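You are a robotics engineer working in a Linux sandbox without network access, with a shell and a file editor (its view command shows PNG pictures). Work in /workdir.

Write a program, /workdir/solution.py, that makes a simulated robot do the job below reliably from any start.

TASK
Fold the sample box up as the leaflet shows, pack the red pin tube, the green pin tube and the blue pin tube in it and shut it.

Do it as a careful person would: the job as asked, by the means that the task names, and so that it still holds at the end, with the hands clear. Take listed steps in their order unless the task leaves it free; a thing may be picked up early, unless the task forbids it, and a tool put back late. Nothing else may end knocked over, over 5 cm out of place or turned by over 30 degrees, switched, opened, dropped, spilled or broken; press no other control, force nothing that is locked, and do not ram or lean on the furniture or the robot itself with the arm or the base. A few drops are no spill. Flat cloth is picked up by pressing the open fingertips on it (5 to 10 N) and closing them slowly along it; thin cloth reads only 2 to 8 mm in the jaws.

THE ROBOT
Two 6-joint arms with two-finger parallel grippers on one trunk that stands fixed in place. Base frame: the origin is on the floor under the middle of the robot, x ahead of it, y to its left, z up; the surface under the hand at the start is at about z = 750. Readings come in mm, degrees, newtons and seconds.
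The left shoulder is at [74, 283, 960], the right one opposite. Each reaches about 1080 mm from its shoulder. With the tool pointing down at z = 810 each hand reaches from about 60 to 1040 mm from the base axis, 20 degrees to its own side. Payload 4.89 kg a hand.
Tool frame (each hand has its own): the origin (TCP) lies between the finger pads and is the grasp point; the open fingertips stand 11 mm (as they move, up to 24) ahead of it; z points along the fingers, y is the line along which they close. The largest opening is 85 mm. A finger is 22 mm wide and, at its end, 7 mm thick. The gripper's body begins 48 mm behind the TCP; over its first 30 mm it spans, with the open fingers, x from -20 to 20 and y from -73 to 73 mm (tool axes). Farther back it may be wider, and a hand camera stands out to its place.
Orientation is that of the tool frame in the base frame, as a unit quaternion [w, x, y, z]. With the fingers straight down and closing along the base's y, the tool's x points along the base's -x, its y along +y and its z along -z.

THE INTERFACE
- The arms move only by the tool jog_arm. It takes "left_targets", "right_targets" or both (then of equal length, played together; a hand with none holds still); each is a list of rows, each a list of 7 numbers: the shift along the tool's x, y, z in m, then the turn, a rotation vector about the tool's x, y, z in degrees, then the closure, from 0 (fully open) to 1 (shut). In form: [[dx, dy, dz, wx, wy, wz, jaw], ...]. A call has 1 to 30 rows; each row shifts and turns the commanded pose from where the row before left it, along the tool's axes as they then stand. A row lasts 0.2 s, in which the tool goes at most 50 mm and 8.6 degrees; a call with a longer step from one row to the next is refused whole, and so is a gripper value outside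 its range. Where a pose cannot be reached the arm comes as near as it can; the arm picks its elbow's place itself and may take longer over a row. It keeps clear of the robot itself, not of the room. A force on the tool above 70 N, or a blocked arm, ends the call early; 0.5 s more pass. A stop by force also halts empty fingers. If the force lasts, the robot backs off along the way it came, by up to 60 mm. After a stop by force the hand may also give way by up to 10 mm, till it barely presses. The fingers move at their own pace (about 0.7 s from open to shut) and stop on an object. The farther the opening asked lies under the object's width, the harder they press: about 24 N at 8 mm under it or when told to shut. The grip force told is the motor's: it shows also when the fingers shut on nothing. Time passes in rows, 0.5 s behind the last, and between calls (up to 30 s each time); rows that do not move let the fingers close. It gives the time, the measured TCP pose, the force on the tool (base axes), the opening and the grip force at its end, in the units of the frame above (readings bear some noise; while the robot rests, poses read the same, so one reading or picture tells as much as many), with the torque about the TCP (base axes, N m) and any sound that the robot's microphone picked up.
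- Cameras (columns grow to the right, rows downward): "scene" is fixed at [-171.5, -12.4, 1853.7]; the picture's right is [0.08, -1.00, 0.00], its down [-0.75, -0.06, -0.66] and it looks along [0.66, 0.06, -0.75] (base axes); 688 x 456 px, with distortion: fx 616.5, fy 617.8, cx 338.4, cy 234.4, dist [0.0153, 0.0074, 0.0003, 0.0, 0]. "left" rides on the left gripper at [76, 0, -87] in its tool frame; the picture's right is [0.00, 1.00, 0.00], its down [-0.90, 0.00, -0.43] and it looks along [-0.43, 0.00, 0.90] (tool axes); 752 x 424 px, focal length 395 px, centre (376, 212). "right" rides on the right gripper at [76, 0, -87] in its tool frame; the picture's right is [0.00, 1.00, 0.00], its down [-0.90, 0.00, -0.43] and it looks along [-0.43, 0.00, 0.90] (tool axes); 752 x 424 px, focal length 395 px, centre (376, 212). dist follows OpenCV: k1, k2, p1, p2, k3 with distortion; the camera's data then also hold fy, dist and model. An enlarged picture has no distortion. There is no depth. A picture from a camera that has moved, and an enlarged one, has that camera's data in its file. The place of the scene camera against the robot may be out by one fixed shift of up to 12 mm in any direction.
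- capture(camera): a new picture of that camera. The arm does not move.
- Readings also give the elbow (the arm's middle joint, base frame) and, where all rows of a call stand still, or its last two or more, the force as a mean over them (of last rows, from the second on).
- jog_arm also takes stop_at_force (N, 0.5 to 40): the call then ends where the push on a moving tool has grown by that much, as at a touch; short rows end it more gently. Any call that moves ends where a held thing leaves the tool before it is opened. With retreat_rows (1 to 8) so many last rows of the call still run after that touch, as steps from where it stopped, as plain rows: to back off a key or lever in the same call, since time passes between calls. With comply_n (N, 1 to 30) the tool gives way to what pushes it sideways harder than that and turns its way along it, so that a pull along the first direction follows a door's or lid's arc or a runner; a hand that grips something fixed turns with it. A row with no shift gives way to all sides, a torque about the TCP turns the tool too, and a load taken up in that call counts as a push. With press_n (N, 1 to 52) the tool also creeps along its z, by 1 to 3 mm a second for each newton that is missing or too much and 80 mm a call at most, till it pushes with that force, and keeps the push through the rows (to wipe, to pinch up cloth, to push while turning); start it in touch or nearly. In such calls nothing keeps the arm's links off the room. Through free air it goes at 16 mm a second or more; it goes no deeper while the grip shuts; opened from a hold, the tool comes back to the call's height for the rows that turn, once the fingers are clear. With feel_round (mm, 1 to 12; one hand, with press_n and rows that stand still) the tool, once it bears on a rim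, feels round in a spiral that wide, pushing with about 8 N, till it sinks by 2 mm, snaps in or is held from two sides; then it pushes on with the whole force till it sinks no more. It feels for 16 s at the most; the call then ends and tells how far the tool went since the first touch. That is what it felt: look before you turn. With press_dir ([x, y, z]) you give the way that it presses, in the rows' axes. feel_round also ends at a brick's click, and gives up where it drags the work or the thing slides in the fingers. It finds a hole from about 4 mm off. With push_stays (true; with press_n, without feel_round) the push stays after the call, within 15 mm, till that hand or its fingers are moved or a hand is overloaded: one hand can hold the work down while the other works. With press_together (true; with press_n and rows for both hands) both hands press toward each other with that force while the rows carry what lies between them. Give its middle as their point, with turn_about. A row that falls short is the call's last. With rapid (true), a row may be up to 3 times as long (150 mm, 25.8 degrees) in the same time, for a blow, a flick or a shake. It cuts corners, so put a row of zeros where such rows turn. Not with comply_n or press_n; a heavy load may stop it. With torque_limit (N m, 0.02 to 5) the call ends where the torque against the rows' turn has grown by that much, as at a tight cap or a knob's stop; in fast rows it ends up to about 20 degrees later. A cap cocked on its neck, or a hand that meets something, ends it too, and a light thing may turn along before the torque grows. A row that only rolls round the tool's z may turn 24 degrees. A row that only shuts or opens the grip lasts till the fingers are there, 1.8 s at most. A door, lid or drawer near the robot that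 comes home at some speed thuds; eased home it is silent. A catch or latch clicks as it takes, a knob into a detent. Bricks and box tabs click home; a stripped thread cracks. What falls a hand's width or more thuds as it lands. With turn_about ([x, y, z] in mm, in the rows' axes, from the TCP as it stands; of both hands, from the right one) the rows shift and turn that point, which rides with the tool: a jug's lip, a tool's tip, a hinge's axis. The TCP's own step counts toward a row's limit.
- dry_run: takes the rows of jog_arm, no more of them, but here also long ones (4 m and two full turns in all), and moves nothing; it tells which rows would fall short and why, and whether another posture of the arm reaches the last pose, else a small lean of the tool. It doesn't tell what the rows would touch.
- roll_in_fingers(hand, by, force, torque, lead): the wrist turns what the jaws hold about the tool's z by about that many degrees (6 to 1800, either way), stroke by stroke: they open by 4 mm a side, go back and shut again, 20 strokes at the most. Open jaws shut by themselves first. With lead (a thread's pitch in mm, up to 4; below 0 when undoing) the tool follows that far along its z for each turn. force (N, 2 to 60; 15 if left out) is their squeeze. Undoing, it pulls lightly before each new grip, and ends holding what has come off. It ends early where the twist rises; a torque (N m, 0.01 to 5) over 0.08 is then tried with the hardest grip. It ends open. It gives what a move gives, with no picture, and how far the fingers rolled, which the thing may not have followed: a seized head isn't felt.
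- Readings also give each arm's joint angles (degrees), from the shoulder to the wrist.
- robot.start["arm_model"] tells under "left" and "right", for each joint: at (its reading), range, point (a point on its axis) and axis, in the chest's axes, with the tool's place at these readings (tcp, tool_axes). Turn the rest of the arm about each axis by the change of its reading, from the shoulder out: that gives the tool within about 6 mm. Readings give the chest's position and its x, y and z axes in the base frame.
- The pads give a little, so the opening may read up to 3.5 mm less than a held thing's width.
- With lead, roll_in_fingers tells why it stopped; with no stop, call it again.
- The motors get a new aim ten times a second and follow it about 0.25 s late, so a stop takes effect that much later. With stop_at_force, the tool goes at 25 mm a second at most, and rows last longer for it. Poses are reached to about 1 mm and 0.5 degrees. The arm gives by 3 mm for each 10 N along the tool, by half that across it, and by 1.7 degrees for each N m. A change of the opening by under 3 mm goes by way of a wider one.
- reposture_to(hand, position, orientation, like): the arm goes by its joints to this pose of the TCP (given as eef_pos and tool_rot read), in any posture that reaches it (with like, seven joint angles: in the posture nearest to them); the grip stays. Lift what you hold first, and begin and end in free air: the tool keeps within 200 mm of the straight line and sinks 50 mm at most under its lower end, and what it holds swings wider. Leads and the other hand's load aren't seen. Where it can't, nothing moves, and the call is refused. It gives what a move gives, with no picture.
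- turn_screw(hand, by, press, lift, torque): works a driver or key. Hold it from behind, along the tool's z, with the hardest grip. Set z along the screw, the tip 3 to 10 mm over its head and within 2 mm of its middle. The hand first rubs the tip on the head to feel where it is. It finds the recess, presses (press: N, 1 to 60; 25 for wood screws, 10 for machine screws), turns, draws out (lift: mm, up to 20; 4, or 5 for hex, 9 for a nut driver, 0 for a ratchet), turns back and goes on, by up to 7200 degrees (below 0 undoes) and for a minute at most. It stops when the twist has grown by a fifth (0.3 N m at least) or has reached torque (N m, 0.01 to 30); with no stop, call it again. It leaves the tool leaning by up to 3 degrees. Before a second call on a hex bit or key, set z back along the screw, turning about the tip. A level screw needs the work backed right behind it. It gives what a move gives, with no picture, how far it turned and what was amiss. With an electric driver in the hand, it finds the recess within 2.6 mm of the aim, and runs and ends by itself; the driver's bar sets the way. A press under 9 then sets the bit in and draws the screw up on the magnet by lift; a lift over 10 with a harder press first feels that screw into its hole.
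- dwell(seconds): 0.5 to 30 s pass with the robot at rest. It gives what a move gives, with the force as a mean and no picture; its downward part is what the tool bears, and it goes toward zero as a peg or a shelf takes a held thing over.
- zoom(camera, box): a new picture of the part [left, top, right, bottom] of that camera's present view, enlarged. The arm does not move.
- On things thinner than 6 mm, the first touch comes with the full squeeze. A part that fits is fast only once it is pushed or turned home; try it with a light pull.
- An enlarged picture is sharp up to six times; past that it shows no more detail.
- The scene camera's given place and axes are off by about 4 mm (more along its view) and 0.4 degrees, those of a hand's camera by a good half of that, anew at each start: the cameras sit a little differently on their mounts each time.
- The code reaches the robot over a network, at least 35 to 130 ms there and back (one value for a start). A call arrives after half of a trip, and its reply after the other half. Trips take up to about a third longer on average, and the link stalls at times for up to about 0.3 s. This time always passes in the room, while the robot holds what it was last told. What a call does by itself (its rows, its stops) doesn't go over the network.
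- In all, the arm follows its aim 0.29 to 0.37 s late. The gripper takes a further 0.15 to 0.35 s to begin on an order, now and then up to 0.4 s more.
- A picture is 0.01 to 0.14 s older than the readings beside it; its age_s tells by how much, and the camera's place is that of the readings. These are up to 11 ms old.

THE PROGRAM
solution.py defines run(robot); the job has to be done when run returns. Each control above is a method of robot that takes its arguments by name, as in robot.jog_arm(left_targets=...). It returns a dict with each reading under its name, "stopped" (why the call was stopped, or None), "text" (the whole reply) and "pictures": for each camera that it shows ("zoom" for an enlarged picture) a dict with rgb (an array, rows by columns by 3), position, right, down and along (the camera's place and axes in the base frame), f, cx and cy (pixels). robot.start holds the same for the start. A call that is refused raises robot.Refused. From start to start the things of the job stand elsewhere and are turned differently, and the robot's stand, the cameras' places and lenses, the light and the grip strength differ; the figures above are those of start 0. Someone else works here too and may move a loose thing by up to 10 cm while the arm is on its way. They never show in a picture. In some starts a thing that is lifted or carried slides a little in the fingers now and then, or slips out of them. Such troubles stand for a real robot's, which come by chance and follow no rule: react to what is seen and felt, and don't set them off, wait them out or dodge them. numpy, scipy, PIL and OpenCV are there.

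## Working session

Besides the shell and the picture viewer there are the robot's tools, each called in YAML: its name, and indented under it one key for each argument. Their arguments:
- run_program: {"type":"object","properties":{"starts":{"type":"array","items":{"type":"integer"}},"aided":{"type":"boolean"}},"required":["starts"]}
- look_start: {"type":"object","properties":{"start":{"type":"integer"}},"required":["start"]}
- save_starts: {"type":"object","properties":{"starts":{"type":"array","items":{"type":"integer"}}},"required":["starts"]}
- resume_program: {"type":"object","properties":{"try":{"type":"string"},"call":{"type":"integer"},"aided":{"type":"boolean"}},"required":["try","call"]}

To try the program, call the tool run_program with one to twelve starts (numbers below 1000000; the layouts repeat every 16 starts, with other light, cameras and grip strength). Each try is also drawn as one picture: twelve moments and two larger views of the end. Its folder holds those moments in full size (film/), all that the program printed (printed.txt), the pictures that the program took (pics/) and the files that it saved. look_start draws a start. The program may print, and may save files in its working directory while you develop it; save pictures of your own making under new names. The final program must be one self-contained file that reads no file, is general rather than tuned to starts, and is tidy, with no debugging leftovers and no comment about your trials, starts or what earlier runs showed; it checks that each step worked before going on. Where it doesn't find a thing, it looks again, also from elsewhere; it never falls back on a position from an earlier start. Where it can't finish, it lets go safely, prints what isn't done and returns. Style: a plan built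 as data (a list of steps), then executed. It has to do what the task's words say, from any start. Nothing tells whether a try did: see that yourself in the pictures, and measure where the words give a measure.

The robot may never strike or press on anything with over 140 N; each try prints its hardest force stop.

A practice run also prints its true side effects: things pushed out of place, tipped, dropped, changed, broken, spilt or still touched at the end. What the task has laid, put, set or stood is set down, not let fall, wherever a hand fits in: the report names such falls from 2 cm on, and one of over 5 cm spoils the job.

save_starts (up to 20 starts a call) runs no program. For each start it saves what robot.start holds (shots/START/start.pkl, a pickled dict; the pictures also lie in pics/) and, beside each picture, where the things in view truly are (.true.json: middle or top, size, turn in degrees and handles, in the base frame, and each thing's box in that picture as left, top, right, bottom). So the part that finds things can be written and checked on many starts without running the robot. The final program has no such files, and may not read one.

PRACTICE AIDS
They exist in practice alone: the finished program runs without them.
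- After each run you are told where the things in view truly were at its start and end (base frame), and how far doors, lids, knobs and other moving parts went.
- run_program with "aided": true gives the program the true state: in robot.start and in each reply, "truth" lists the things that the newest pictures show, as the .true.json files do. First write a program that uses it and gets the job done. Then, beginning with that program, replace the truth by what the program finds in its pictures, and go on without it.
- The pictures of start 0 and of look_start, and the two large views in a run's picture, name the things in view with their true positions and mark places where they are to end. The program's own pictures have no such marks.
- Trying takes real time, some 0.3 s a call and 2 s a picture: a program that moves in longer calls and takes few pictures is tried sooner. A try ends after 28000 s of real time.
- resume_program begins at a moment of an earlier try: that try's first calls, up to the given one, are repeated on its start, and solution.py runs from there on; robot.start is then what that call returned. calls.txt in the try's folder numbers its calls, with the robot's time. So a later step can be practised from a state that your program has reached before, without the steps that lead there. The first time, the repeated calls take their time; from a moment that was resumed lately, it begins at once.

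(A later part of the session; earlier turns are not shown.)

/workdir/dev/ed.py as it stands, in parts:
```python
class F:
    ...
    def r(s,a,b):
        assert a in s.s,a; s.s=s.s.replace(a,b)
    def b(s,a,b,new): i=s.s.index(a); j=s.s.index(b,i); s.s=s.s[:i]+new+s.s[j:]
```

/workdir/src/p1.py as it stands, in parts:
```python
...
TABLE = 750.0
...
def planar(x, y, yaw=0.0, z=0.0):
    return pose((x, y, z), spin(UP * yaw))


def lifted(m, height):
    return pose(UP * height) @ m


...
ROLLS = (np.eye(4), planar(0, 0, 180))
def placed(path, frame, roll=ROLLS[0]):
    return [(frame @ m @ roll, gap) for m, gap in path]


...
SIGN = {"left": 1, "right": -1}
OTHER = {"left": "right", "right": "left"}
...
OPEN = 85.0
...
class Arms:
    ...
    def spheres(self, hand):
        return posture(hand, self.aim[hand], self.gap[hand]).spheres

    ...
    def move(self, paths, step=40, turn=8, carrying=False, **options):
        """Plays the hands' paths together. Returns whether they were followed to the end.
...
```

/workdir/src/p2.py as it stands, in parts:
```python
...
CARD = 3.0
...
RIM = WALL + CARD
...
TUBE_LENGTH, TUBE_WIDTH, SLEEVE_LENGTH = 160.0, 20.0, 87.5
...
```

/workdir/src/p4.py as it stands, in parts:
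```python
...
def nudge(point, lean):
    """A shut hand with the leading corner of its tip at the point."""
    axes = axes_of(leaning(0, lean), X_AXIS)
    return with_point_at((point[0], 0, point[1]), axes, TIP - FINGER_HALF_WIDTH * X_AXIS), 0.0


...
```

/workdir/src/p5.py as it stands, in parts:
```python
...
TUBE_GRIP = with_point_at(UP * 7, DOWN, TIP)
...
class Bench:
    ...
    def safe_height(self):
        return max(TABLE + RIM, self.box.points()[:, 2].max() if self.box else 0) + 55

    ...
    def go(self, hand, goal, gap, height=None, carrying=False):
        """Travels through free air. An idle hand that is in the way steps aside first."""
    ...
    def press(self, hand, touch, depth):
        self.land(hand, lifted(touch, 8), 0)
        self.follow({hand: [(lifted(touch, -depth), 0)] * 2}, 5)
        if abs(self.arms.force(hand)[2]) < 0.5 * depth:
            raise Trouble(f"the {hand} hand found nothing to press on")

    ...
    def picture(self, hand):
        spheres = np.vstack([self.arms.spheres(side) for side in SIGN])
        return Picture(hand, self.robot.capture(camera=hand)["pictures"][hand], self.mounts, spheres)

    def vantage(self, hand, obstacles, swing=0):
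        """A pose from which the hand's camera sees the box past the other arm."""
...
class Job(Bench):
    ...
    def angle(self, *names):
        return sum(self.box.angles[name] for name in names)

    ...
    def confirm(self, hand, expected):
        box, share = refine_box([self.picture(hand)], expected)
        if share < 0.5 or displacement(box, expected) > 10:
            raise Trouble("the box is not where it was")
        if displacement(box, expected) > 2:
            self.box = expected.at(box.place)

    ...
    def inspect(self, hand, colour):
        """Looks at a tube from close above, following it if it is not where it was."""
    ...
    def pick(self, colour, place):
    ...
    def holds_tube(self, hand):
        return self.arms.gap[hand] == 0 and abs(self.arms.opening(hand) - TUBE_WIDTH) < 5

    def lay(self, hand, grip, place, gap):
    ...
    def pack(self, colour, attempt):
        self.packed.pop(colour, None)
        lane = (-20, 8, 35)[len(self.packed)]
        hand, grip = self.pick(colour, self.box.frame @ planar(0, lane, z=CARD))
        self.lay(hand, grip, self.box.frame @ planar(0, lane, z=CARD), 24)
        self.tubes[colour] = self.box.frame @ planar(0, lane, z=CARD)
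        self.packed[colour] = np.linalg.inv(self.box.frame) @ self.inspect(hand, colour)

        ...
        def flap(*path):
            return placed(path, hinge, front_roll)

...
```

```bash
cd /workdir; sed -n 1,330p src/p5.py
```

```text
# ---------------------------------------------------------------- the job

SURVEYS = ({"left": (640, 260, 1220), "right": (430, -130, 1220)},
           {"left": (480, 120, 1250), "right": (560, -330, 1230)},
           {"left": (620, 450, 1230), "right": (640, -60, 1200)})
# Points of the box that one of the named hands has to reach.
TRAY_REACH = ((["right"], 40, 30), (["left"], 150, -80), (["left"], 150, 90))
LID_REACH = ((["right"], 60, 150), (["left"], 0, 320), (["left", "right"], 190, 155))
FINGER_ROOM = np.array([(0, -168, 0), (163, 0, 0), (-163, 0, 0)])
TUBE_LINE = np.linspace((-TUBE_LENGTH / 2, 0, 0), (TUBE_LENGTH / 2, 0, 0), 17)
TUBE_GRIP = with_point_at(UP * 7, DOWN, TIP)
CARRY = RIM + 6
WORK_DEPTH = 420.0
LEAST_SPARE = 5.0

Cast = namedtuple("Cast", "score worker roll hold")


def distance_between(a, b):
    return np.linalg.norm(a[:3, 3] - b[:3, 3])


def displacement(a, b):
    """How far the corners of a box have moved."""
    corners = RIMS["base"][0]
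    return np.linalg.norm(carried(a.frame, corners) - carried(b.frame, corners), axis=1).max()


class Bench:
    """What is known of the scene, and how to move and look about in it."""

    def __init__(self, robot):
        self.robot, self.arms = robot, Arms(robot)
        self.mounts = {hand: np.zeros(6) for hand in SIGN}
        self.box, self.leaflet, self.tubes = None, None, {}
        self.table = None  # corners, in the leaflet's frame, of the area on which things were seen to lie
        self.box_seen = self.table_felt = False
        self.touched = {}  # creases that were worked on since the last look, with their folds before
        self.engaged = set()

    # moving

    def spare(self, hand, path):
        """The least spare to the arm's limits and to the leaflet along a path, and the spheres it sweeps."""
        postures = [posture(hand, m, gap) for m, gap in path]
        spheres = np.vstack([p.spheres for p in postures])
        if abs(np.diff([p.roll for p in postures])).max(initial=0) > 120:
            return -np.inf, spheres
        room = self.leaflet.clearance(spheres) if self.leaflet else np.inf
        return min(room, *(p.margin for p in postures)), spheres

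    def freedom(self, hand, path):
        spare, spheres = self.spare(hand, path)
        return min(spare, clearance(spheres, self.arms.spheres(OTHER[hand])))

    def best_roll(self, hand, path):
        return max(ROLLS, key=lambda roll: self.freedom(hand, placed(path, np.eye(4), roll)))

    def safe_height(self):
        return max(TABLE + RIM, self.box.points()[:, 2].max() if self.box else 0) + 55

    def route(self, hand, goal, gap, height):
        """The first free way up, across and down, else the least tight one, and the room that it leaves."""
        start = self.arms.aim[hand]
        enough = min(15, self.freedom(hand, [(start, self.arms.gap[hand])]), self.freedom(hand, [(goal, gap)])) - 3
        best = None
        for via, rise in itertools.product(([], [ASIDE[hand]]), (0, 90, 180)):
            first, last = (lifted(m, max(0, height + rise - m[2, 3])) for m in (start, goal))
            corners = [first] + via + [last, goal]
            way = [m for a, b in zip(corners, corners[1:]) for m in glide(hand, a, b)]
            path = [(m, self.arms.gap[hand]) for m in glide(hand, start, first)] + [(m, gap) for m in [first] + way]
            room = self.freedom(hand, path)
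            if best is None or room > best[1]:
                best = path, room
            if room >= enough:
                break
        return best

    def go(self, hand, goal, gap, height=None, carrying=False):
        """Travels through free air. An idle hand that is in the way steps aside first."""
        if np.allclose(self.arms.aim[hand], goal, atol=0.02, rtol=0.004) and gap == self.arms.gap[hand]:
            return
        height, other = height or self.safe_height(), OTHER[hand]
        self.engaged.add(hand)
        path, room = self.route(hand, goal, gap, height)
        if room < 12 and other not in self.engaged:
            self.go(other, ASIDE[other], self.arms.gap[other])
            path, room = self.route(hand, goal, gap, height)
        self.engaged.discard(hand)
        if room < -10:
            raise Trouble(f"no free way for the {hand} hand")
        if not self.arms.move({hand: path + path[-1:] * 2}, 25 if carrying else 48, carrying=carrying):
            raise Trouble(f"the {hand} hand was stopped on its way: {self.arms.reading['stopped']}")
        self.arms.settle(hand)

    def land(self, hand, goal, gap, hover=40):
        """Travels to above the goal and feels its way down."""
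        self.go(hand, lifted(goal, hover), gap)
        self.engaged.add(hand)
        if not self.arms.move({hand: [(goal, gap)]}, 5, stop_at_force=8):
            raise Trouble(f"the {hand} hand met something on its way down")

    def follow(self, paths, step=8, turn=8):
        if not self.arms.move(paths, step, turn):
            raise Trouble(f"a stroke was stopped: {self.arms.reading['stopped']}")

    def press(self, hand, touch, depth):
        self.land(hand, lifted(touch, 8), 0)
        self.follow({hand: [(lifted(touch, -depth), 0)] * 2}, 5)
        if abs(self.arms.force(hand)[2]) < 0.5 * depth:
            raise Trouble(f"the {hand} hand found nothing to press on")

    def release(self, hand, height=35):
        self.arms.shift(hand, UP * height, 12)
        self.engaged.discard(hand)

    # looking

    def picture(self, hand):
        spheres = np.vstack([self.arms.spheres(side) for side in SIGN])
        return Picture(hand, self.robot.capture(camera=hand)["pictures"][hand], self.mounts, spheres)

    def vantage(self, hand, obstacles, swing=0):
        """A pose from which the hand's camera sees the box past the other arm."""
        target = (self.box.middle + self.box.frame[:3, 3]) / 2

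        def merit(turn):
            offset = np.array([*(230 * heading(180 - 56 * SIGN[hand] + turn)), 400])
            m = viewpoint(target, offset, 180)
            spare, spheres = self.spare(hand, [(m, OPEN)])
            sight = np.c_[target + np.outer((0.4, 0.6, 0.8), offset), np.zeros(3)]
            room = min(spare, clearance(spheres, obstacles) - 15, 20)
            return 5 * room + min(clearance(sight, obstacles), 90) - 0.3 * abs(turn - swing), m

        return max(map(merit, range(-100, 101, 20)), key=lambda item: item[0])[1]

    def expect(self, folds):
        """Notes how creases should stand after a move; the next look finds out how they do."""
        self.touched = {**{name: self.box.angles[name] for name in folds}, **self.touched}
        self.box = self.box.folded(folds)

    def locate(self, pictures):
        """Updates the box's place and folds. Returns whether its outline fits the pictures."""
        guesses = [self.box] + [self.box.folded(self.touched)] * bool(self.touched)
        for radius in (0, 150):
            boxes = [refine_box(pictures, search_box(pictures, box, radius) if radius else box)[0] for box in guesses]
            box, share = refine_box(pictures, fit_folds(pictures, likeliest(pictures, boxes), self.touched))
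            if share >= 0.6:
                self.box, self.touched = box, {}
                return True
        return False

    def spot_tubes(self, pictures):
        for colour in COLOURS:
            sightings = [sighting for sighting in (find_tube(p, colour) for p in pictures) if sighting]
            if sightings and min(cost for _, cost in sightings) < 5.5:
                self.tubes[colour] = min(sightings, key=lambda sighting: sighting[1])[0]

    def look(self):
        """Looks at the box with both hands, from elsewhere too if it is not recognised."""
        self.box_seen = False
        for swing in (0, 40, -40):
            views = {"left": self.vantage("left", posture("right", ASIDE["right"]).spheres, swing)}
            views["right"] = self.vantage("right", posture("left", views["left"], OPEN).spheres, swing)
            for hand in sorted(SIGN, key=lambda hand: -self.freedom(hand, [(views[hand], OPEN)])):
                self.go(hand, views[hand], OPEN)
            for hand in SIGN:
                self.go(hand, views[hand], OPEN)
            pictures = [self.picture(hand) for hand in SIGN]
            if self.locate(pictures):
                self.box_seen = True
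                return pictures
        raise Trouble("the box is not recognised")

    def overview(self, attempt):
        for hand, position in SURVEYS[attempt % len(SURVEYS)].items():
            self.go(hand, pose(position, axes_of(-UP, -X_AXIS)), OPEN)
        return [self.picture(hand) for hand in SIGN]

    def survey(self, attempt):
        """Finds the blank, the leaflet and the tubes, and calibrates the cameras on the blank."""
        pictures = self.overview(attempt)
        rough = search_box(pictures, FLAT.at((700, 50, 0)), 350)
        self.box = refine_box(pictures, rough)[0]
        for hand, way in itertools.product(SIGN, (-1, 1)):
            toward = bearing(SHOULDER[hand] - self.box.middle)
            views = [viewpoint(self.box.middle, (*(back * heading(toward) + 90 * heading(behind)), 380), behind)
                     for behind in toward + way * np.arange(75, 0, -15) for back in (70, 140, 210)]
            self.go(OTHER[hand], ASIDE[OTHER[hand]], OPEN)
            self.go(hand, max(views, key=lambda m: min(self.freedom(hand, [(m, OPEN)]), 15)), OPEN)
            pictures.append(self.picture(hand))
        self.box = refine_box(pictures, self.box, calibrate=True)[0]
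        pictures += self.look()
        self.box = refine_box(pictures, self.box, calibrate=True)[0]
        self.leaflet = find_leaflet(pictures, self.box)
        self.spot_tubes(pictures)
        if self.leaflet:
            foot = [(x * self.leaflet.half, -self.leaflet.DEPTH / 2, 0) for x in (-1, 1)]
            things = [self.box.points()] + [carried(tube, TUBE_LINE) for tube in self.tubes.values()]
            points = np.vstack([foot, seen_from(self.leaflet.frame, np.vstack(things))])[:, :2]
            self.table = points.min(0), points.max(0)

    def feel_table(self, attempt):
        """Touches the table to learn how far it reaches toward the robot."""
        things = cKDTree(np.vstack([self.box.points()] + [carried(tube, TUBE_LINE) for tube in self.tubes.values()]))
        for distance in np.arange(WORK_DEPTH, self.table[1][1], -35):
            spots = carried(self.leaflet.frame, [(u, distance, 0) for u in range(-150, 151, 30)])
            touch = standing(spots[things.query(spots)[0].argmax()], axes_of(-UP, -X_AXIS))
            hand = max(SIGN, key=lambda side: posture(side, touch).margin)
            self.land(hand, lifted(touch, 8), 0)
            self.arms.move({hand: [(lifted(touch, -10), 0)]}, 3, stop_at_force=5)
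            touched = self.arms.measured(hand)[2, 3] > touch[2, 3] - 5
            self.release(hand)
            if touched:
                self.table[1][1] = distance
                break
        self.table_felt = True

    def surveyed(self):
        return self.box_seen and self.table is not None and len(self.tubes) == len(COLOURS)


class Job(Bench):
    """The actions of the plan and their checks."""

    def __init__(self, robot):
        super().__init__(robot)
        self.sides = ("left side", "right side")
        self.packed = {}

    def angle(self, *names):
        return sum(self.box.angles[name] for name in names)

    # two-handed strokes

    def cast(self, stroke):
        """Chooses the working hand, its roll and the pinning hand's pose that leave the most room."""
        frame, height = self.box.frame, self.safe_height()
        card = np.vstack([self.box.raised_points(), self.box.folded(stroke.folds).raised_points()])
        holds = [(frame @ m, tilt) for m, tilt in leaning_poses(stroke.spots, (15, 27, 40))]
        holds = [(m, tilt) for m, tilt in holds if hand_distance(lifted(m, 10 * (m[2, 3] > TABLE + RIM)), card) > 7.5]
        path = placed(some(sum(stroke.legs[:-1], [])[:4:3] + stroke.legs[-1], 14) + stroke.back[-1:], frame)
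        above = [(lifted(m, max(0, height - m[2, 3])), gap) for m, gap in (path[0], path[-1])]
        best = Cast(-np.inf, None, None, None)
        for worker in SIGN:
            pins = [(m, tilt, *self.spare(OTHER[worker], [(m, 0), (lifted(m, 70), 0)])) for m, tilt in holds]
            for roll in ROLLS:
                spare, swept = self.spare(worker, placed(above[:1] + path + above[1:], np.eye(4), roll))
                for hold, tilt, hold_spare, spheres in pins:
                    if min(spare, hold_spare) > LEAST_SPARE:
                        room = clearance(spheres[:len(spheres) // 2], swept)
                        score = min(room, 40) + min(room, 5) + 0.3 * min(spare, hold_spare, 30) - 0.3 * tilt
                        if room > -8 and score > best.score:
                            best = Cast(score, worker, roll, hold)
        return best

    def pin(self, stroke):
        """Pins the box, makes sure of its place, and brings the other hand to the start of the stroke."""
        _, worker, roll, hold = self.cast(stroke)
        if worker is None:
            raise Trouble("the fold is out of reach")
        view, expected = self.vantage(worker, posture(OTHER[worker], hold).spheres), self.box
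        self.go(worker, view, OPEN)
        self.press(OTHER[worker], hold, stroke.press)
        self.go(worker, view, OPEN)
        self.confirm(worker, expected)
        start, gap = placed(stroke.legs[0], self.box.frame, roll)[0]
        self.land(worker, start, gap, 25)
        return worker, roll

    def confirm(self, hand, expected):
        box, share = refine_box([self.picture(hand)], expected)
        if share < 0.5 or displacement(box, expected) > 10:
            raise Trouble("the box is not where it was")
        if displacement(box, expected) > 2:
            self.box = expected.at(box.place)

    def draw(self, stroke, worker, roll):
        """Follows the legs of a stroke. The box goes along as far as the pinning hand gives way."""
        self.expect(stroke.folds)
        for leg in stroke.legs:
            before = carried(self.arms.measured(OTHER[worker]), TIP)
            self.follow({worker: placed(leg, self.box.frame, roll)})
            give = carried(self.arms.measured(OTHER[worker]), TIP) - before
            self.box = self.box.at(self.box.place + give * (1, 1, 0))

    def perform(self, stroke):
        worker, roll = self.pin(stroke)
        self.draw(stroke, worker, roll)
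        if stroke.dwell:
            self.arms.wait(stroke.dwell)
        if stroke.back:
            self.follow({worker: placed(stroke.back, self.box.frame, roll)}, 15)
        self.go(worker, self.vantage(worker, self.arms.spheres(OTHER[worker])), OPEN)
        self.release(OTHER[worker])

    def side_stroke(self, name, attempt=0):
        return crease(name, self.angle(name), 148 + 8 * attempt * (self.angle(name) > 50), 15, 83, attempt)

    def fold_side(self, index, attempt):
        if index == attempt == 0:
            self.sides = sorted(self.sides, key=lambda name: -self.cast(self.side_stroke(name)).score)
        self.clear_away(carried(self.box.frame @ PANELS[self.sides[index]].hinge, [(45, 0, 0), (67, 0, 0)]))
        self.perform(self.side_stroke(self.sides[index], attempt))

    def fold_ear(self, name, attempt):
        self.perform(swing_ear(name, min(175, (155 if "front" in name else 170) + 10 * attempt)))

    def front_wall(self):
        return self.angle("front wall"), self.angle("wall top", "inner wall")

    def lock_front_wall(self, attempt):
        """Rolls the wall over and pinches it; the tabs click home as the other hand presses on its ridge."""
        stroke = roll_front_wall(*self.front_wall())
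        worker, roll = self.pin(stroke)
        holder, frame = OTHER[worker], self.box.frame
        self.arms.clicks = 0
        self.draw(stroke, worker, roll)
        if self.arms.clicks < 2 and abs(self.arms.opening(worker) - 3 * CARD) < 2:
            self.release(holder)
            spots = [(x, RIDGE, RIM + 5) for x in (-78, 78)]
            ridge = max((frame @ m for m, _ in leaning_poses(spots, (32,))),
                        key=lambda m: min(self.freedom(holder, [(m, 0), (lifted(m, 50), 0)]), 10)
                        - 30 * abs(m[:3, 2] @ frame[:3, 1]))
            self.press(holder, ridge, 22)
            for gap in (9, 0, 9, 12):
                if self.arms.clicks < 2:
                    self.arms.grip(worker, gap)
                    self.arms.wait(1)
            self.release(holder, 40)
```

```bash
cd /workdir; sed -n 331,700p src/p5.py; cat src/t_dev.py; cat dev/mk
```

```text
            self.go(holder, ASIDE[holder], 0)
        self.follow({worker: placed(stroke.back, frame, roll)})
        self.release(worker, 70)
        self.release(holder)

    # moving the box

    def reach(self, box, needs):
        return min(max(posture(hand, box.frame @ pose((x, y, 24), DOWN)).reach for hand in hands)
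                   for hands, x, y in needs)

    def stations(self, needs):
        """Places along the leaflet's foot, with the lid to the left, the handiest first."""
        (left, _), (right, front) = self.table
        yaw = bearing(self.leaflet.frame[:2, 0]) - 90
        grid = itertools.product(np.arange(left + 110, right - 110, 15), np.arange(180, max(front - 95, 181), 20))
        boxes = [(self.box.at((*carried(self.leaflet.frame, (u, v, 0))[:2], yaw)), u, v) for u, v in grid]
        boxes.sort(key=lambda item: 0.1 * (abs(item[2] - 245) - item[1]) - min(self.reach(item[0], needs), 50))
        return [box for box, _, _ in boxes]

    def at_station(self, needs):
        _, distance, _ = seen_from(self.leaflet.frame, self.box.frame[:3, 3])
        skew = wrap(self.box.place[2] + 90 - bearing(self.leaflet.frame[:2, 0]))
        return abs(skew) < 10 and distance > 172 and self.reach(self.box, needs) > 10

    def journey(self, goal, turn):
        """Places of the box on its way to the goal, kept off the leaflet while it turns."""
        boxes = []
        for share in np.linspace(0, 1, 6 + int(abs(turn) / 6)):
            middle = self.box.middle + (goal.middle - self.box.middle) * min(1, 2 * share)
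            box = self.box.centred(middle, self.box.place[2] + turn * share)
            lack = min(20, 100 * share) - seen_from(self.leaflet.frame, box.points())[:, 1].min()
            boxes.append(box.centred(middle + self.leaflet.frame[:3, 1] * max(0, lack) * (share > 0), box.place[2]))
        return boxes

    def haul(self, goal, grips):
        """The hand, grip and journey with the most spare that take the box to the goal by one of its walls."""
        turn, options = wrap(goal.place[2] - self.box.place[2]), []
        for turn in [turn] + [turn - 360 * np.sign(turn)] * int(abs(turn) > 110):
            boxes = self.journey(goal, turn)
            for hand, grip, roll in itertools.product(SIGN, grips, ROLLS):
                path = [(box.frame @ grip @ roll, 35) for box in boxes]
                spare = self.spare(hand, placed(path[:1], pose(UP * 60)) + path)[0]
                options.append((min(spare, 30) - 0.01 * abs(turn), hand, grip @ roll, boxes))
        return max(options, key=lambda option: option[0])

    def drag(self, hand, grip, boxes, gap, lift):
        self.go(OTHER[hand], ASIDE[OTHER[hand]], OPEN)
        self.land(hand, boxes[0].frame @ grip, gap + 22)
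        self.arms.grip(hand, gap)
        self.box = boxes[-1]
        self.follow({hand: [(lifted(box.frame @ grip, lift), gap) for box in boxes] + [(self.box.frame @ grip, gap)]},
                    15, 6)
        self.arms.grip(hand, gap + 18)
        self.release(hand, 50)

    def bring_blank(self, attempt):
        grips = [PANELS[name].hinge @ with_point_at((1, 0, 14), axes_of(-UP, Y_AXIS), TIP)
                 for name in self.sides if self.angle(name) > 65]
        for goal in self.stations(TRAY_REACH)[:60]:
            spare, hand, grip, boxes = self.haul(goal, grips)
            zone = np.vstack([box.points() for box in boxes] + [carried(goal.frame, FINGER_ROOM)])
            if spare > LEAST_SPARE and self.parking(zone) is not None:
                if not self.clear_away(zone):
                    self.drag(hand, grip, boxes, 0, 2)
                return
        raise Trouble("there is no room to work on the blank")

    def bring_tray(self, attempt):
        grips = [with_point_at((0, RIDGE, 27), DOWN, TIP)]
        for goal in self.stations(LID_REACH)[:20]:
            spare, hand, grip, boxes = self.haul(goal, grips)
            if spare > LEAST_SPARE:
                return self.drag(hand, grip, boxes, 7, 0)
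        raise Trouble("there is no room to work on the lid")

    # tubes

    def parking(self, zone):
        """New places for the tubes that lie in a zone, or None if the table has no room for them."""
        zone, places, moves = cKDTree(zone[:, :2]), dict(self.tubes), {}
        low, high = self.table[0] + 20, self.table[1] - 20
        in_the_way = [colour for colour, tube in places.items()
                      if zone.query(carried(tube, TUBE_LINE)[:, :2])[0].min() < 28]
        if not in_the_way:
            return moves
        spots = [planar(u, v, yaw) for yaw in (0, 90) for u, v in itertools.product(
            *(np.arange(a + half, b - half, 12) for a, b, half in zip(low, high, heading(yaw) * TUBE_LENGTH / 2)))]
        spots = [self.leaflet.frame @ spot for spot in spots]
        lines = np.array([carried(spot, TUBE_LINE) for spot in spots])
        rooms = zone.query(lines[..., :2], distance_upper_bound=200)[0].min(1).clip(0, 120)
        for colour in in_the_way:
            others = cKDTree(np.vstack([carried(m, TUBE_LINE) for c, m in places.items() if c != colour] + [UP]))
            free = np.flatnonzero((rooms > 42) & (others.query(lines)[0].min(1) > 47))
            free = sorted(free, key=lambda i: 0.3 * distance_between(spots[i], places[colour]) - rooms[i])
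            spot = next((spots[i] for i in free if self.leaflet.clearance(np.c_[lines[i], np.zeros(17)]) > 40
                         and self.carrier(places[colour], spots[i])[0] > 15), None)
            if spot is None:
                return None
            places[colour] = moves[colour] = spot
        return moves

    def clear_away(self, zone):
        """Moves the tubes out of a zone. Returns whether there were any."""
        moves = self.parking(zone)
        if moves is None:
            raise Trouble("there is no room to lay the tubes aside")
        for colour, spot in moves.items():
            hand, grip = self.pick(colour, spot)
            self.lay(hand, grip, spot, 36)
            self.tubes[colour] = self.arms.aim[hand] @ np.linalg.inv(grip)
            self.tubes[colour][2, 3] = TABLE
            self.inspect(hand, colour)
        return bool(moves)

    def carrier(self, tube, place):
        """The spare, hand and grip with which a tube is best taken to a place."""
        options = []
        for hand, roll in itertools.product(SIGN, ROLLS):
            ends = [self.spare(hand, [(lifted(m @ TUBE_GRIP @ roll, z), 40) for z in (0, 90)])[0]
                    for m in (tube, place, place @ ROLLS[1])]
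            twist = abs(posture(hand, tube @ TUBE_GRIP @ roll).roll)
            options.append((min(ends[0], max(ends[1:]), 40) - 0.01 * twist, hand, TUBE_GRIP @ roll))
        return max(options, key=lambda option: option[0] - 3 * SIGN[option[1]])

    def inspect(self, hand, colour):
        """Looks at a tube from close above, following it if it is not where it was."""
        for attempt in range(6):
            if colour not in self.tubes:
                self.spot_tubes(self.overview(attempt))
                continue
            tube = self.tubes.pop(colour)
            hovers = [lifted(tube @ TUBE_GRIP @ roll @ pose(X_AXIS * 25), 90) for roll in ROLLS]
            self.go(hand, min(hovers, key=lambda m: abs(posture(hand, m).roll)), OPEN)
            picture = self.picture(hand)
            sighting = find_tube(picture, colour)
            if sighting and cKDTree(self.box.points()).query(sighting[0][:3, 3])[0] < 8:
                sighting = find_tube(picture, colour, TABLE + CARD)
            if sighting:
                self.tubes[colour] = sighting[0]
                if distance_between(sighting[0], tube) < 15:
                    return sighting[0]
        raise Trouble(f"the {colour} tube is not found")

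    def pick(self, colour, place):
        hand = self.carrier(self.tubes[colour], place)[1] if colour in self.tubes else "right"
        tube = self.inspect(hand, colour)
        spare, hand, grip = self.carrier(tube, place)
        if spare < 0:
            raise Trouble(f"the {colour} tube is out of reach")
        self.land(hand, tube @ grip, 36 if tube[2, 3] == TABLE else 25, 30)
        self.arms.grip(hand, 0)
        self.follow({hand: [(lifted(tube @ grip, TABLE + CARRY - tube[2, 3]), 0)] * 2}, 10)
        if not self.holds_tube(hand):
            raise Trouble(f"the {colour} tube is not in the hand")
        return hand, grip

    def holds_tube(self, hand):
        return self.arms.gap[hand] == 0 and abs(self.arms.opening(hand) - TUBE_WIDTH) < 5

    def lay(self, hand, grip, place, gap):
        goals = [place @ roll @ grip for roll in ROLLS]
        now = posture(hand, self.arms.aim[hand]).roll
        goal = max(goals, key=lambda m: min(self.spare(hand, [(m, gap)])[0], 15)
                   - 0.01 * abs(posture(hand, m).roll - now))
        above = lifted(goal, TABLE + CARRY - place[2, 3])
        self.go(hand, above, 0, above[2, 3], carrying=True)
        if not self.holds_tube(hand):
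            raise Trouble("a tube slipped out of the hand")
        self.engaged.add(hand)
        self.arms.move({hand: [(lifted(goal, -0.5), 0)]}, 5, stop_at_force=8)
        if self.arms.measured(hand)[2, 3] > goal[2, 3] + 12:
            raise Trouble("a tube met something on its way down")
        self.arms.grip(hand, gap)
        self.release(hand, 50)

    def pack(self, colour, attempt):
        self.packed.pop(colour, None)
        lane = (-20, 8, 35)[len(self.packed)]
        hand, grip = self.pick(colour, self.box.frame @ planar(0, lane, z=CARD))
        self.lay(hand, grip, self.box.frame @ planar(0, lane, z=CARD), 24)
        self.tubes[colour] = self.box.frame @ planar(0, lane, z=CARD)
        self.packed[colour] = np.linalg.inv(self.box.frame) @ self.inspect(hand, colour)

    def is_packed(self, colour):
        if colour not in self.packed:
            return False
        x, y, _ = abs(carried(self.packed[colour], TUBE_LINE)).max(0)
        return x < TUBE_LENGTH / 2 + 4.5 and y < HALF_WIDTH - TUBE_WIDTH / 2

    # the lid

    def tuck_lid(self, attempt):
        """One hand holds the lid ajar, the other bends the flap in behind the front wall, and both go down."""
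        stroke = bring_lid_over()
        rear, roll = self.pin(stroke)
        front, hinge = OTHER[rear], self.box.frame @ BACK

        def lid(*path):
            return placed(path, hinge, roll)

        def flap(*path):
            return placed(path, hinge, front_roll)

        self.follow({rear: placed(stroke.legs[0], self.box.frame, roll)}, 15)
        self.release(front, 25)
        self.arms.shift(front, -80 * hinge[:3, 0], 25)
        self.follow({rear: lid(tip_lid(90, 46, 70), tip_lid(90, 56, 70), straddle_lid(27, 3), straddle_lid(20))})
        self.expect({"back wall": 90, "lid": 70})
        front_roll = self.best_roll(front, placed([bend_flap(14, 110)], hinge))
        self.land(front, *flap(bend_flap(22, 45, (-25, 10)))[0], 20)
        self.follow({front: flap(*(bend_flap(22, angle) for angle in (45, 55, 70, 85, 95, 110, 110)))}, 5)
        self.expect({"back wall": 88, "lid": 92, "flap": 88})
        self.follow({rear: lid(straddle_lid(16), straddle_lid(10), straddle_lid(10), straddle_lid(3)),
                     front: flap(bend_flap(19, 110), bend_flap(14, 110), bend_flap(14, 110),
                                 bend_flap(14, 110, (-4, 0)))}, 3, 2)
        self.follow({front: flap(bend_flap(14, 110, (-30, 3)))}, 5)
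        self.follow({rear: lid(straddle_lid(-3))}, 3, 2)
        self.follow({rear: [(self.arms.aim[rear] @ pose(UP * -back), OPEN) for back in (15, 30)]}, 3)
        self.engaged.clear()
        self.go(rear, ASIDE[rear], OPEN)
        self.press(front, flap(*placed([nudge((70, RIM + CARD), 12)], ROLLS[1]))[0][0], 4)
        self.arms.wait(10)
        self.release(front)

    def is_shut(self):
        return abs(self.angle("back wall", "lid") - 180) < 5 and self.angle("back wall") > 80 and self.angle("flap") > 70

    # letting go

    def let_go(self):
        """Sets down what a hand holds and lifts both hands off the work."""
        for hand in SIGN:
            if self.arms.aim[hand][2, 3] < self.safe_height():
                if self.arms.opening(hand) > self.arms.gap[hand] + 1:
                    self.arms.grip(hand, self.arms.opening(hand) + 10)
                self.release(hand, 50)
        self.engaged.clear()

    def withdraw(self):
        for hand in SIGN:
            self.go(hand, ASIDE[hand], OPEN)


Step = namedtuple("Step", "name action done tries if_needed", defaults=(3, False))


def build_plan(job):
    """Each step's action is given the number of its attempt and is repeated until its check holds."""
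    def folded(least, *names):
        return lambda: job.angle(*names) >= least

    def side(index, which):
        return Step(f"fold up the {which} side", partial(job.fold_side, index),
                    lambda: job.angle(job.sides[index]) >= 76)

    def lid_panel(name, top, dwell, rest, least):
        def fold(attempt):
            more = attempt * (job.angle(name) > rest / 2)
            job.perform(crease(name, job.angle(name), min(180, top + 10 * more), dwell + 3 * more, rest, attempt))

        return Step(f"fold up the {name}", fold, folded(least, name), 4)

    return [
        Step("find the blank, the leaflet and the tubes", job.survey, job.surveyed),
        Step("feel how far the table reaches", job.feel_table, lambda: job.table_felt),
        side(0, "first"),
        Step("lay the blank within reach of both hands", job.bring_blank, partial(job.at_station, TRAY_REACH), 6, True),
        side(1, "second"),
        *(Step(f"fold in the {name}", partial(job.fold_ear, name), folded(65, name))
          for name in PANELS if name.endswith("ear")),
        *(Step(f"straighten the {name}", lambda n, name=name: job.perform(straighten(name, 2 + n)),
               folded(76, name)) for name in job.sides),
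        Step("stand the front wall up", lambda n: job.perform(raise_front_wall(*job.front_wall(), n)),
             folded(20, "front wall")),
        Step("roll the front wall over the ears and lock its tabs", job.lock_front_wall,
             folded(250, "front wall", "wall top", "inner wall"), 4),
        *(Step(f"pack the {colour} pin tube", partial(job.pack, colour), partial(job.is_packed, colour), 5)
          for colour in COLOURS),
        Step("bring the lid within reach of both hands", job.bring_tray, partial(job.at_station, LID_REACH), 3, True),
        lid_panel("left wing", 180, 1, 95, 88),
        lid_panel("right wing", 180, 1, 95, 88),
        lid_panel("flap", 108, 0, 52, 42),
        Step("raise the lid", lambda n: job.perform(raise_lid()), folded(45, "back wall", "lid")),
        Step("shut the lid with its wings and flap inside", job.tuck_lid, job.is_shut, 3)]


def carry_out(job, step):
    for attempt in range(step.tries):
        if (attempt or step.if_needed) and job.box_seen and step.done():
            return True
        for action in (partial(step.action, attempt), job.look):
            try:
                action()
            except (Trouble, job.robot.Refused) as trouble:
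                print(f"{step.name}: {trouble}")
                job.let_go()
    return job.box_seen and step.done()


def run(robot):
    job = Job(robot)
    plan = build_plan(job)
    while plan and carry_out(job, plan[0]):
        print("done:", plan.pop(0).name)
    for step in plan:
        print("not done:", step.name)
    job.withdraw()


import pickle,sys,time,traceback
np.set_printoptions(precision=1, suppress=True, linewidth=200)
SHORT=lambda n:''.join(w[0] for w in n.split()).upper()
def brief(a): return ' '.join(f'{SHORT(n)}{v:.0f}' for n,v in a.items() if abs(v)>1.5)
class Proxy:
    def __init__(s,r): s.r=r; s.n=RESUME['call'] if RESUME else 0; s.Refused=r.Refused; s.start=r.start; s.truth={}; s.fresh={}; s.t=0; s.when={}
    def __getattr__(s,name):
        def call(**kw):
            s.n+=1; r=getattr(s.r,name)(**kw); s.t=r.get('time') or s.t
            if r.get('truth') is not None and r.get('pictures'):
                s.fresh={t['name'].replace('sample box ','').replace('lid wing','wing').replace('lid flap','flap'):t for t in r['truth']}; s.truth.update(s.fresh); s.when.update(dict.fromkeys(s.fresh,s.n))
            if r.get('stopped'): print('   !',s.n,r['stopped'][:110],[r.get(h+'_force') for h in SIGN])
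            for l in r['text'].splitlines():
                if l.startswith('heard') or 'short' in l and 'joints allow' not in l: print('   >',s.n,l[:150])
            return r
        return call
    def angles(s): return {n:s.truth[n]['now'] for n in PANELS if n in s.truth and 'now' in s.truth[n] and s.when[n]>=s.n-1}
    def place(s):
        b=s.truth.get('sample box'); return b and np.array([*b['centre'][:2],b['yaw']])
_Job=Job
class Job(_Job):
    shots=[]; states=[]
    def picture(s,hand):
        p=super().picture(hand); r=s.robot
        s.shots.append(dict(call=r.n,hand=hand,nominal=p.nominal,focal=p.focal,centre=p.centre,spheres=np.vstack([s.arms.spheres(h) for h in SIGN]),aim=dict(s.arms.aim),gap=dict(s.arms.gap),truth=dict(r.truth),fresh=list(r.fresh),box=s.box and tuple(s.box),why=sys._getframe(1).f_code.co_name+'/'+sys._getframe(2).f_code.co_name,step=STEP[0]))
        return p
    def peek(s,tag='',half=170):
        r=s.robot
        if not hasattr(s,'sc'): s.sc=r.capture(camera='scene')['pictures']['scene']
        p=s.sc; d=s.box.frame[:3,3]+UP*30-p['position']; z=d@p['along']; u=p['f']*(d@p['right'])/z+p['cx']; v=p['f']*(d@p['down'])/z+p['cy']; w=p['f']*half/z
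        r.zoom(camera='scene',box=[int(max(0,u-w)),int(max(0,v-w*.66)),int(min(687,u+w)),int(min(455,v+w*.66))])
        print('   peek',r.n,tag,brief({n:v for n,v in r.angles().items() if n in r.fresh}),r.place()-s.box.place,[s.arms.force(h).round().tolist() for h in SIGN],[s.arms.opening(h) for h in SIGN])
    def locate(s,pictures):
        r=s.robot
        if TRUE_FOLDS: s.box=s.box.folded({n:(v if abs(v)>1.5 else 0) for n,v in r.angles().items()})
        t0=time.process_time(); ok=super().locate(pictures)
        print(f'   look {r.n} t{r.t:.0f}',ok,s.box.place,brief(s.box.angles),f'cpu{time.process_time()-t0:.1f}')
        if r.truth: print('      err',wrap(s.box.place-r.place()),' '.join(f'{SHORT(n)}{v:.0f}({s.box.angles[n]-v:+.0f})' for n,v in r.angles().items() if abs(s.box.angles[n]-v)>4))
        return ok
    def follow(s,paths,step=8,turn=8):
        if not (PEEK and STEP[0].startswith(tuple(PEEK.split(',')))): return super().follow(paths,step,turn)
        n=max(map(len,paths.values()))
        if n<16 and "stand" in STEP[0] or n<3: super().follow(paths,step,turn); return s.peek()
        k=4 if n>20 else 2
        for i in range(0,n,k): super().follow({h:p[i:i+k] or p[-1:] for h,p in paths.items()},step,turn); s.peek(f'{i+k}/{n}')
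    def cast(s,stroke):
        c=super().cast(stroke)
        if c.worker: print('   cast',round(c.score),c.worker,seen_from(s.box.frame,carried(c.hold,TIP)).round(),'lean',round(wrap(bearing(-c.hold[:2,2])-s.box.place[2])),round(np.degrees(np.arccos(-c.hold[2,2]))))
        return c
    def inspect(s,hand,colour):
        m=super().inspect(hand,colour); t=s.robot.truth.get(colour+' pin tube')
        print('   tube',s.robot.n,colour,m[:3,3],round(bearing(m[:2,0])),'in box',seen_from(s.box.frame,m[:3,3])[:2],t and ('err',seen_from(m,t['centre']),round(wrap(bearing(m[:2,0])-t['yaw']+180),1)))
        return m
STEP=['']
_carry=carry_out
def carry_out(job,step):
    STEP[0]=step.name
    if RESUME and not RESUME.get('on'):
        if step.name!=RESUME['step']: return True
        RESUME['on']=True; st=pickle.loads(RESUME['state'])
        job.mounts.update(st['mounts']); job.box=Box(*st['box']); job.leaflet=Leaflet.__new__(Leaflet); job.leaflet.__dict__=st['leaflet']; job.__dict__.update(st['rest']); job.box_seen=True
    if STOP and step.name.startswith(STOP): raise SystemExit
    print('##',job.robot.n,step.name)
    if job.leaflet: job.states.append(dict(call=job.robot.n,step=step.name,state=pickle.dumps(dict(mounts=job.mounts,box=tuple(job.box),leaflet=job.leaflet.__dict__,rest={k:v for k,v in job.__dict__.items() if k not in ('robot','arms','mounts','box','leaflet','sc')}))))
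    JOB[:]=[job]
    return _carry(job,step)
_run=run; JOB=[]
def run(robot):
    out=sys.stdout; sys.stdout=open('log.txt','w')
    try: _run(Proxy(robot))
    except SystemExit: pass
    except Exception: print(traceback.format_exc())
    sys.stdout.close(); sys.stdout=out
    pickle.dump(dict(shots=Job.shots,states=Job.states,mounts=JOB and JOB[0].mounts),open('data.pkl','wb'))
#!/usr/bin/env python3
"""mk [true] [stop=NAME] [resume=RUN:STEP_PREFIX] [extra=file] | final"""
import sys,pickle,glob
A=dict((a.split('=',1)+[True])[:2] for a in sys.argv[1:])
s=''.join(open(f'/workdir/src/p{i}.py').read().rstrip('\n')+'\n\n\n' for i in range(1,6)).rstrip('\n')+'\n'
if 'final' not in A:
    R=None
    if 'resume' in A:
        run,step=A['resume'].split(':'); d=glob.glob(f'/workdir/runs/{run}')[0]
        R=next(x for x in pickle.load(open(d+'/data.pkl','rb'))['states'] if x['step'].startswith(step)); R['step']=A.get('as',R['step']); print(d.split('/')[-1],'call',R['call'],R['step'])
    s+=f"\nTRUE_FOLDS={'true' in A}\nPEEK={A.get('peek')!r}\nSTOP={A.get('stop')!r}\nRESUME={R!r}\n"+open('/workdir/src/t_dev.py').read()
    if 'extra' in A: s+=open('/workdir/dev/'+A['extra']).read()
compile(s,'solution.py','exec'); open('/workdir/solution.py','w').write(s)
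```

```bash
cd /workdir/dev; cat > /tmp/e.py <<'EOF'
exec(open('ed.py').read())
with F('p2') as f:
    f.r("TUBE_LENGTH, TUBE_WIDTH, SLEEVE_LENGTH = 160.0, 20.0, 87.5","TUBE_LENGTH, TUBE_WIDTH = 160.0, 20.0\nSLEEVE = (-10.0, 77.5)  # the coloured stretch, from the tube's middle")
with F('p3') as f:
    f.r("< SLEEVE_LENGTH for flat","< np.ptp(SLEEVE) for flat")
    f.r("""itertools.product((TUBE_LENGTH / 2 - SLEEVE_LENGTH, TUBE_LENGTH / 2),
                                             (-TUBE_WIDTH""","itertools.product(SLEEVE, (-TUBE_WIDTH")
    f.r("""        rows, columns = ((index - centre) / picture.focal for index, centre in zip(np.ogrid[window], picture.centre[::-1]))""",
        """        rows, columns = ((i - centre) / picture.focal for i, centre in zip(np.ogrid[window], picture.centre[::-1]))""")
with F('p5') as f:
    f.r("self.box_seen = self.table_felt = False","self.box_seen = False")
    f.r("""                break
        self.table_felt = True
""","""                break
""")
    f.r("job.feel_table, lambda: job.table_felt)","job.feel_table, job.surveyed)")
    f.r("""        for hand in SIGN:
            if self.arms.aim[hand][2, 3] < self.safe_height():
""","""        for hand in SIGN:
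            aim = self.arms.aim[hand]
            if self.holds_tube(hand):
                self.arms.move({hand: [(lifted(aim, TABLE + (TUBE_GRIP - aim)[2, 3]), 0)]}, 5, stop_at_force=8)
            if aim[2, 3] < self.safe_height():
""")
    f.b("    def pack(self","    def is_packed",'''    def pack(self, colour, attempt):
        self.packed.pop(colour, None)
        lane = planar(0, LANES[len(self.packed)], z=CARD)
        hand, grip = self.pick(colour, self.box.frame @ lane)
        self.go(OTHER[hand], self.vantage(OTHER[hand], self.arms.spheres(hand)), OPEN)
        self.confirm(OTHER[hand], self.box)
        self.lay(hand, grip, self.box.frame @ lane, 24)
        self.tubes[colour] = self.box.frame @ lane
        self.packed[colour] = np.linalg.inv(self.box.frame) @ self.inspect(hand, colour)

''')
    f.r("CARRY = RIM + 6\n","CARRY = RIM + 6\nLANES = (-20, 8, 35)\n")
    f.r("TABLE else 25, 30)","TABLE else 28, 30)")
    f.r("""        self.press(front, flap(*placed([nudge((70, RIM + CARD), 12)], ROLLS[1]))[0][0], 4)""",
        """        self.press(front, flap(*placed([nudge((70, RIM), 12)], ROLLS[1]))[0][0], 6)""")
    f.r("""        return abs(self.angle("back wall", "lid") - 180) < 5 and self.angle("back wall") > 80 and self.angle("flap") > 70""",
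        """        tucked = min(map(self.angle, ("flap", "left wing", "right wing"))) > 65
        return tucked and self.angle("back wall") > 78 and abs(self.angle("back wall", "lid") - 180) < 6""")
EOF
cat ed.py; python3 /tmp/e.py; ./mk; cat l f; grep -n "def is_packed" -B3 ../src/p5.py
```

```text
class F:
    def __init__(s,n): s.n=f'/workdir/src/{n}.py'; s.s=open(s.n).read()
    def __enter__(s): return s
    def __exit__(s,*a):
        if a[0] is None: open(s.n,'w').write(s.s)
    def r(s,a,b):
        assert a in s.s,a; s.s=s.s.replace(a,b)
    def b(s,a,b,new): i=s.s.index(a); j=s.s.index(b,i); s.s=s.s[:i]+new+s.s[j:]
#!/usr/bin/env python3
import sys,glob,re
d=sorted(glob.glob('/workdir/runs/'+sys.argv[1]))[-1]; t=open(d+'/log.txt').read()
t=re.sub(r'\n      err',' err',t); t=re.sub(r'(?m)^(not )?done:.*\n','',t); t=re.sub(r'np.float64|array| cpu0\.\d|True ','',t); t=re.sub(r' +',' ',t).replace('[ ','[').replace('. ',' ').replace('.]',']')
if len(sys.argv)>2: t=t[max(0,t.find(sys.argv[2])-8):]
if len(sys.argv)>3: t=t[:t.find(sys.argv[3])]
print('\n'.join(l[:200] for l in t.splitlines()))
#!/bin/bash
/workdir/dev/l "$@" | sed -E 's/ ?[RL](S|FE|BE)-?[0-9]+//g; s/\.0//g' | cut -c1-140
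514-        self.tubes[colour] = self.box.frame @ lane
515-        self.packed[colour] = np.linalg.inv(self.box.frame) @ self.inspect(hand, colour)
516-
517:    def is_packed(self, colour):
```

```bash
cd /workdir/dev; sed -i 's/TABLE else 28, 30)/TABLE else 24, 30)/' ../src/p5.py; ./mk; cat > sm <<'EOF'
#!/usr/bin/env python3
"""compact summary: steps with more than one look, troubles"""
import sys,glob,re
for d in sorted(glob.glob('/workdir/runs/'+sys.argv[1])):
    try: t=open(d+'/log.txt').read()
    except Exception as e: print(d,'no log'); continue
    out=[]
    for blk in t.split('## ')[1:]:
        L=blk.splitlines(); call,name=L[0].split(' ',1)
        n=sum(l.strip().startswith('look') for l in L); tr=[l.split(': ',1)[1][:60] for l in L if l.startswith(name+':')]
        bad=sum(l.strip().startswith('look') and 'False' in l for l in L)
        if n>1+name.startswith('find') or tr: out.append(f"[{call} {' '.join(w for w in name.split() if w not in('the','fold','up','in'))[:22]} x{n}{' unrec%d'%bad if bad else ''}{' '+'; '.join(tr) if tr else ''}]")
    nd=re.findall(r'not done: (.*)',t); ts=re.findall(r' t(\d+) ',t)
    print(d.split('/')[-1],'t'+(ts[-1] if ts else '?'),'CRASH '+t.strip().splitlines()[-1] if 'Traceback' in t else 'FAIL at '+nd[0][:30] if nd else 'ok',' '.join(out))
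EOF
chmod +x sm
```

```text
(no output)
```

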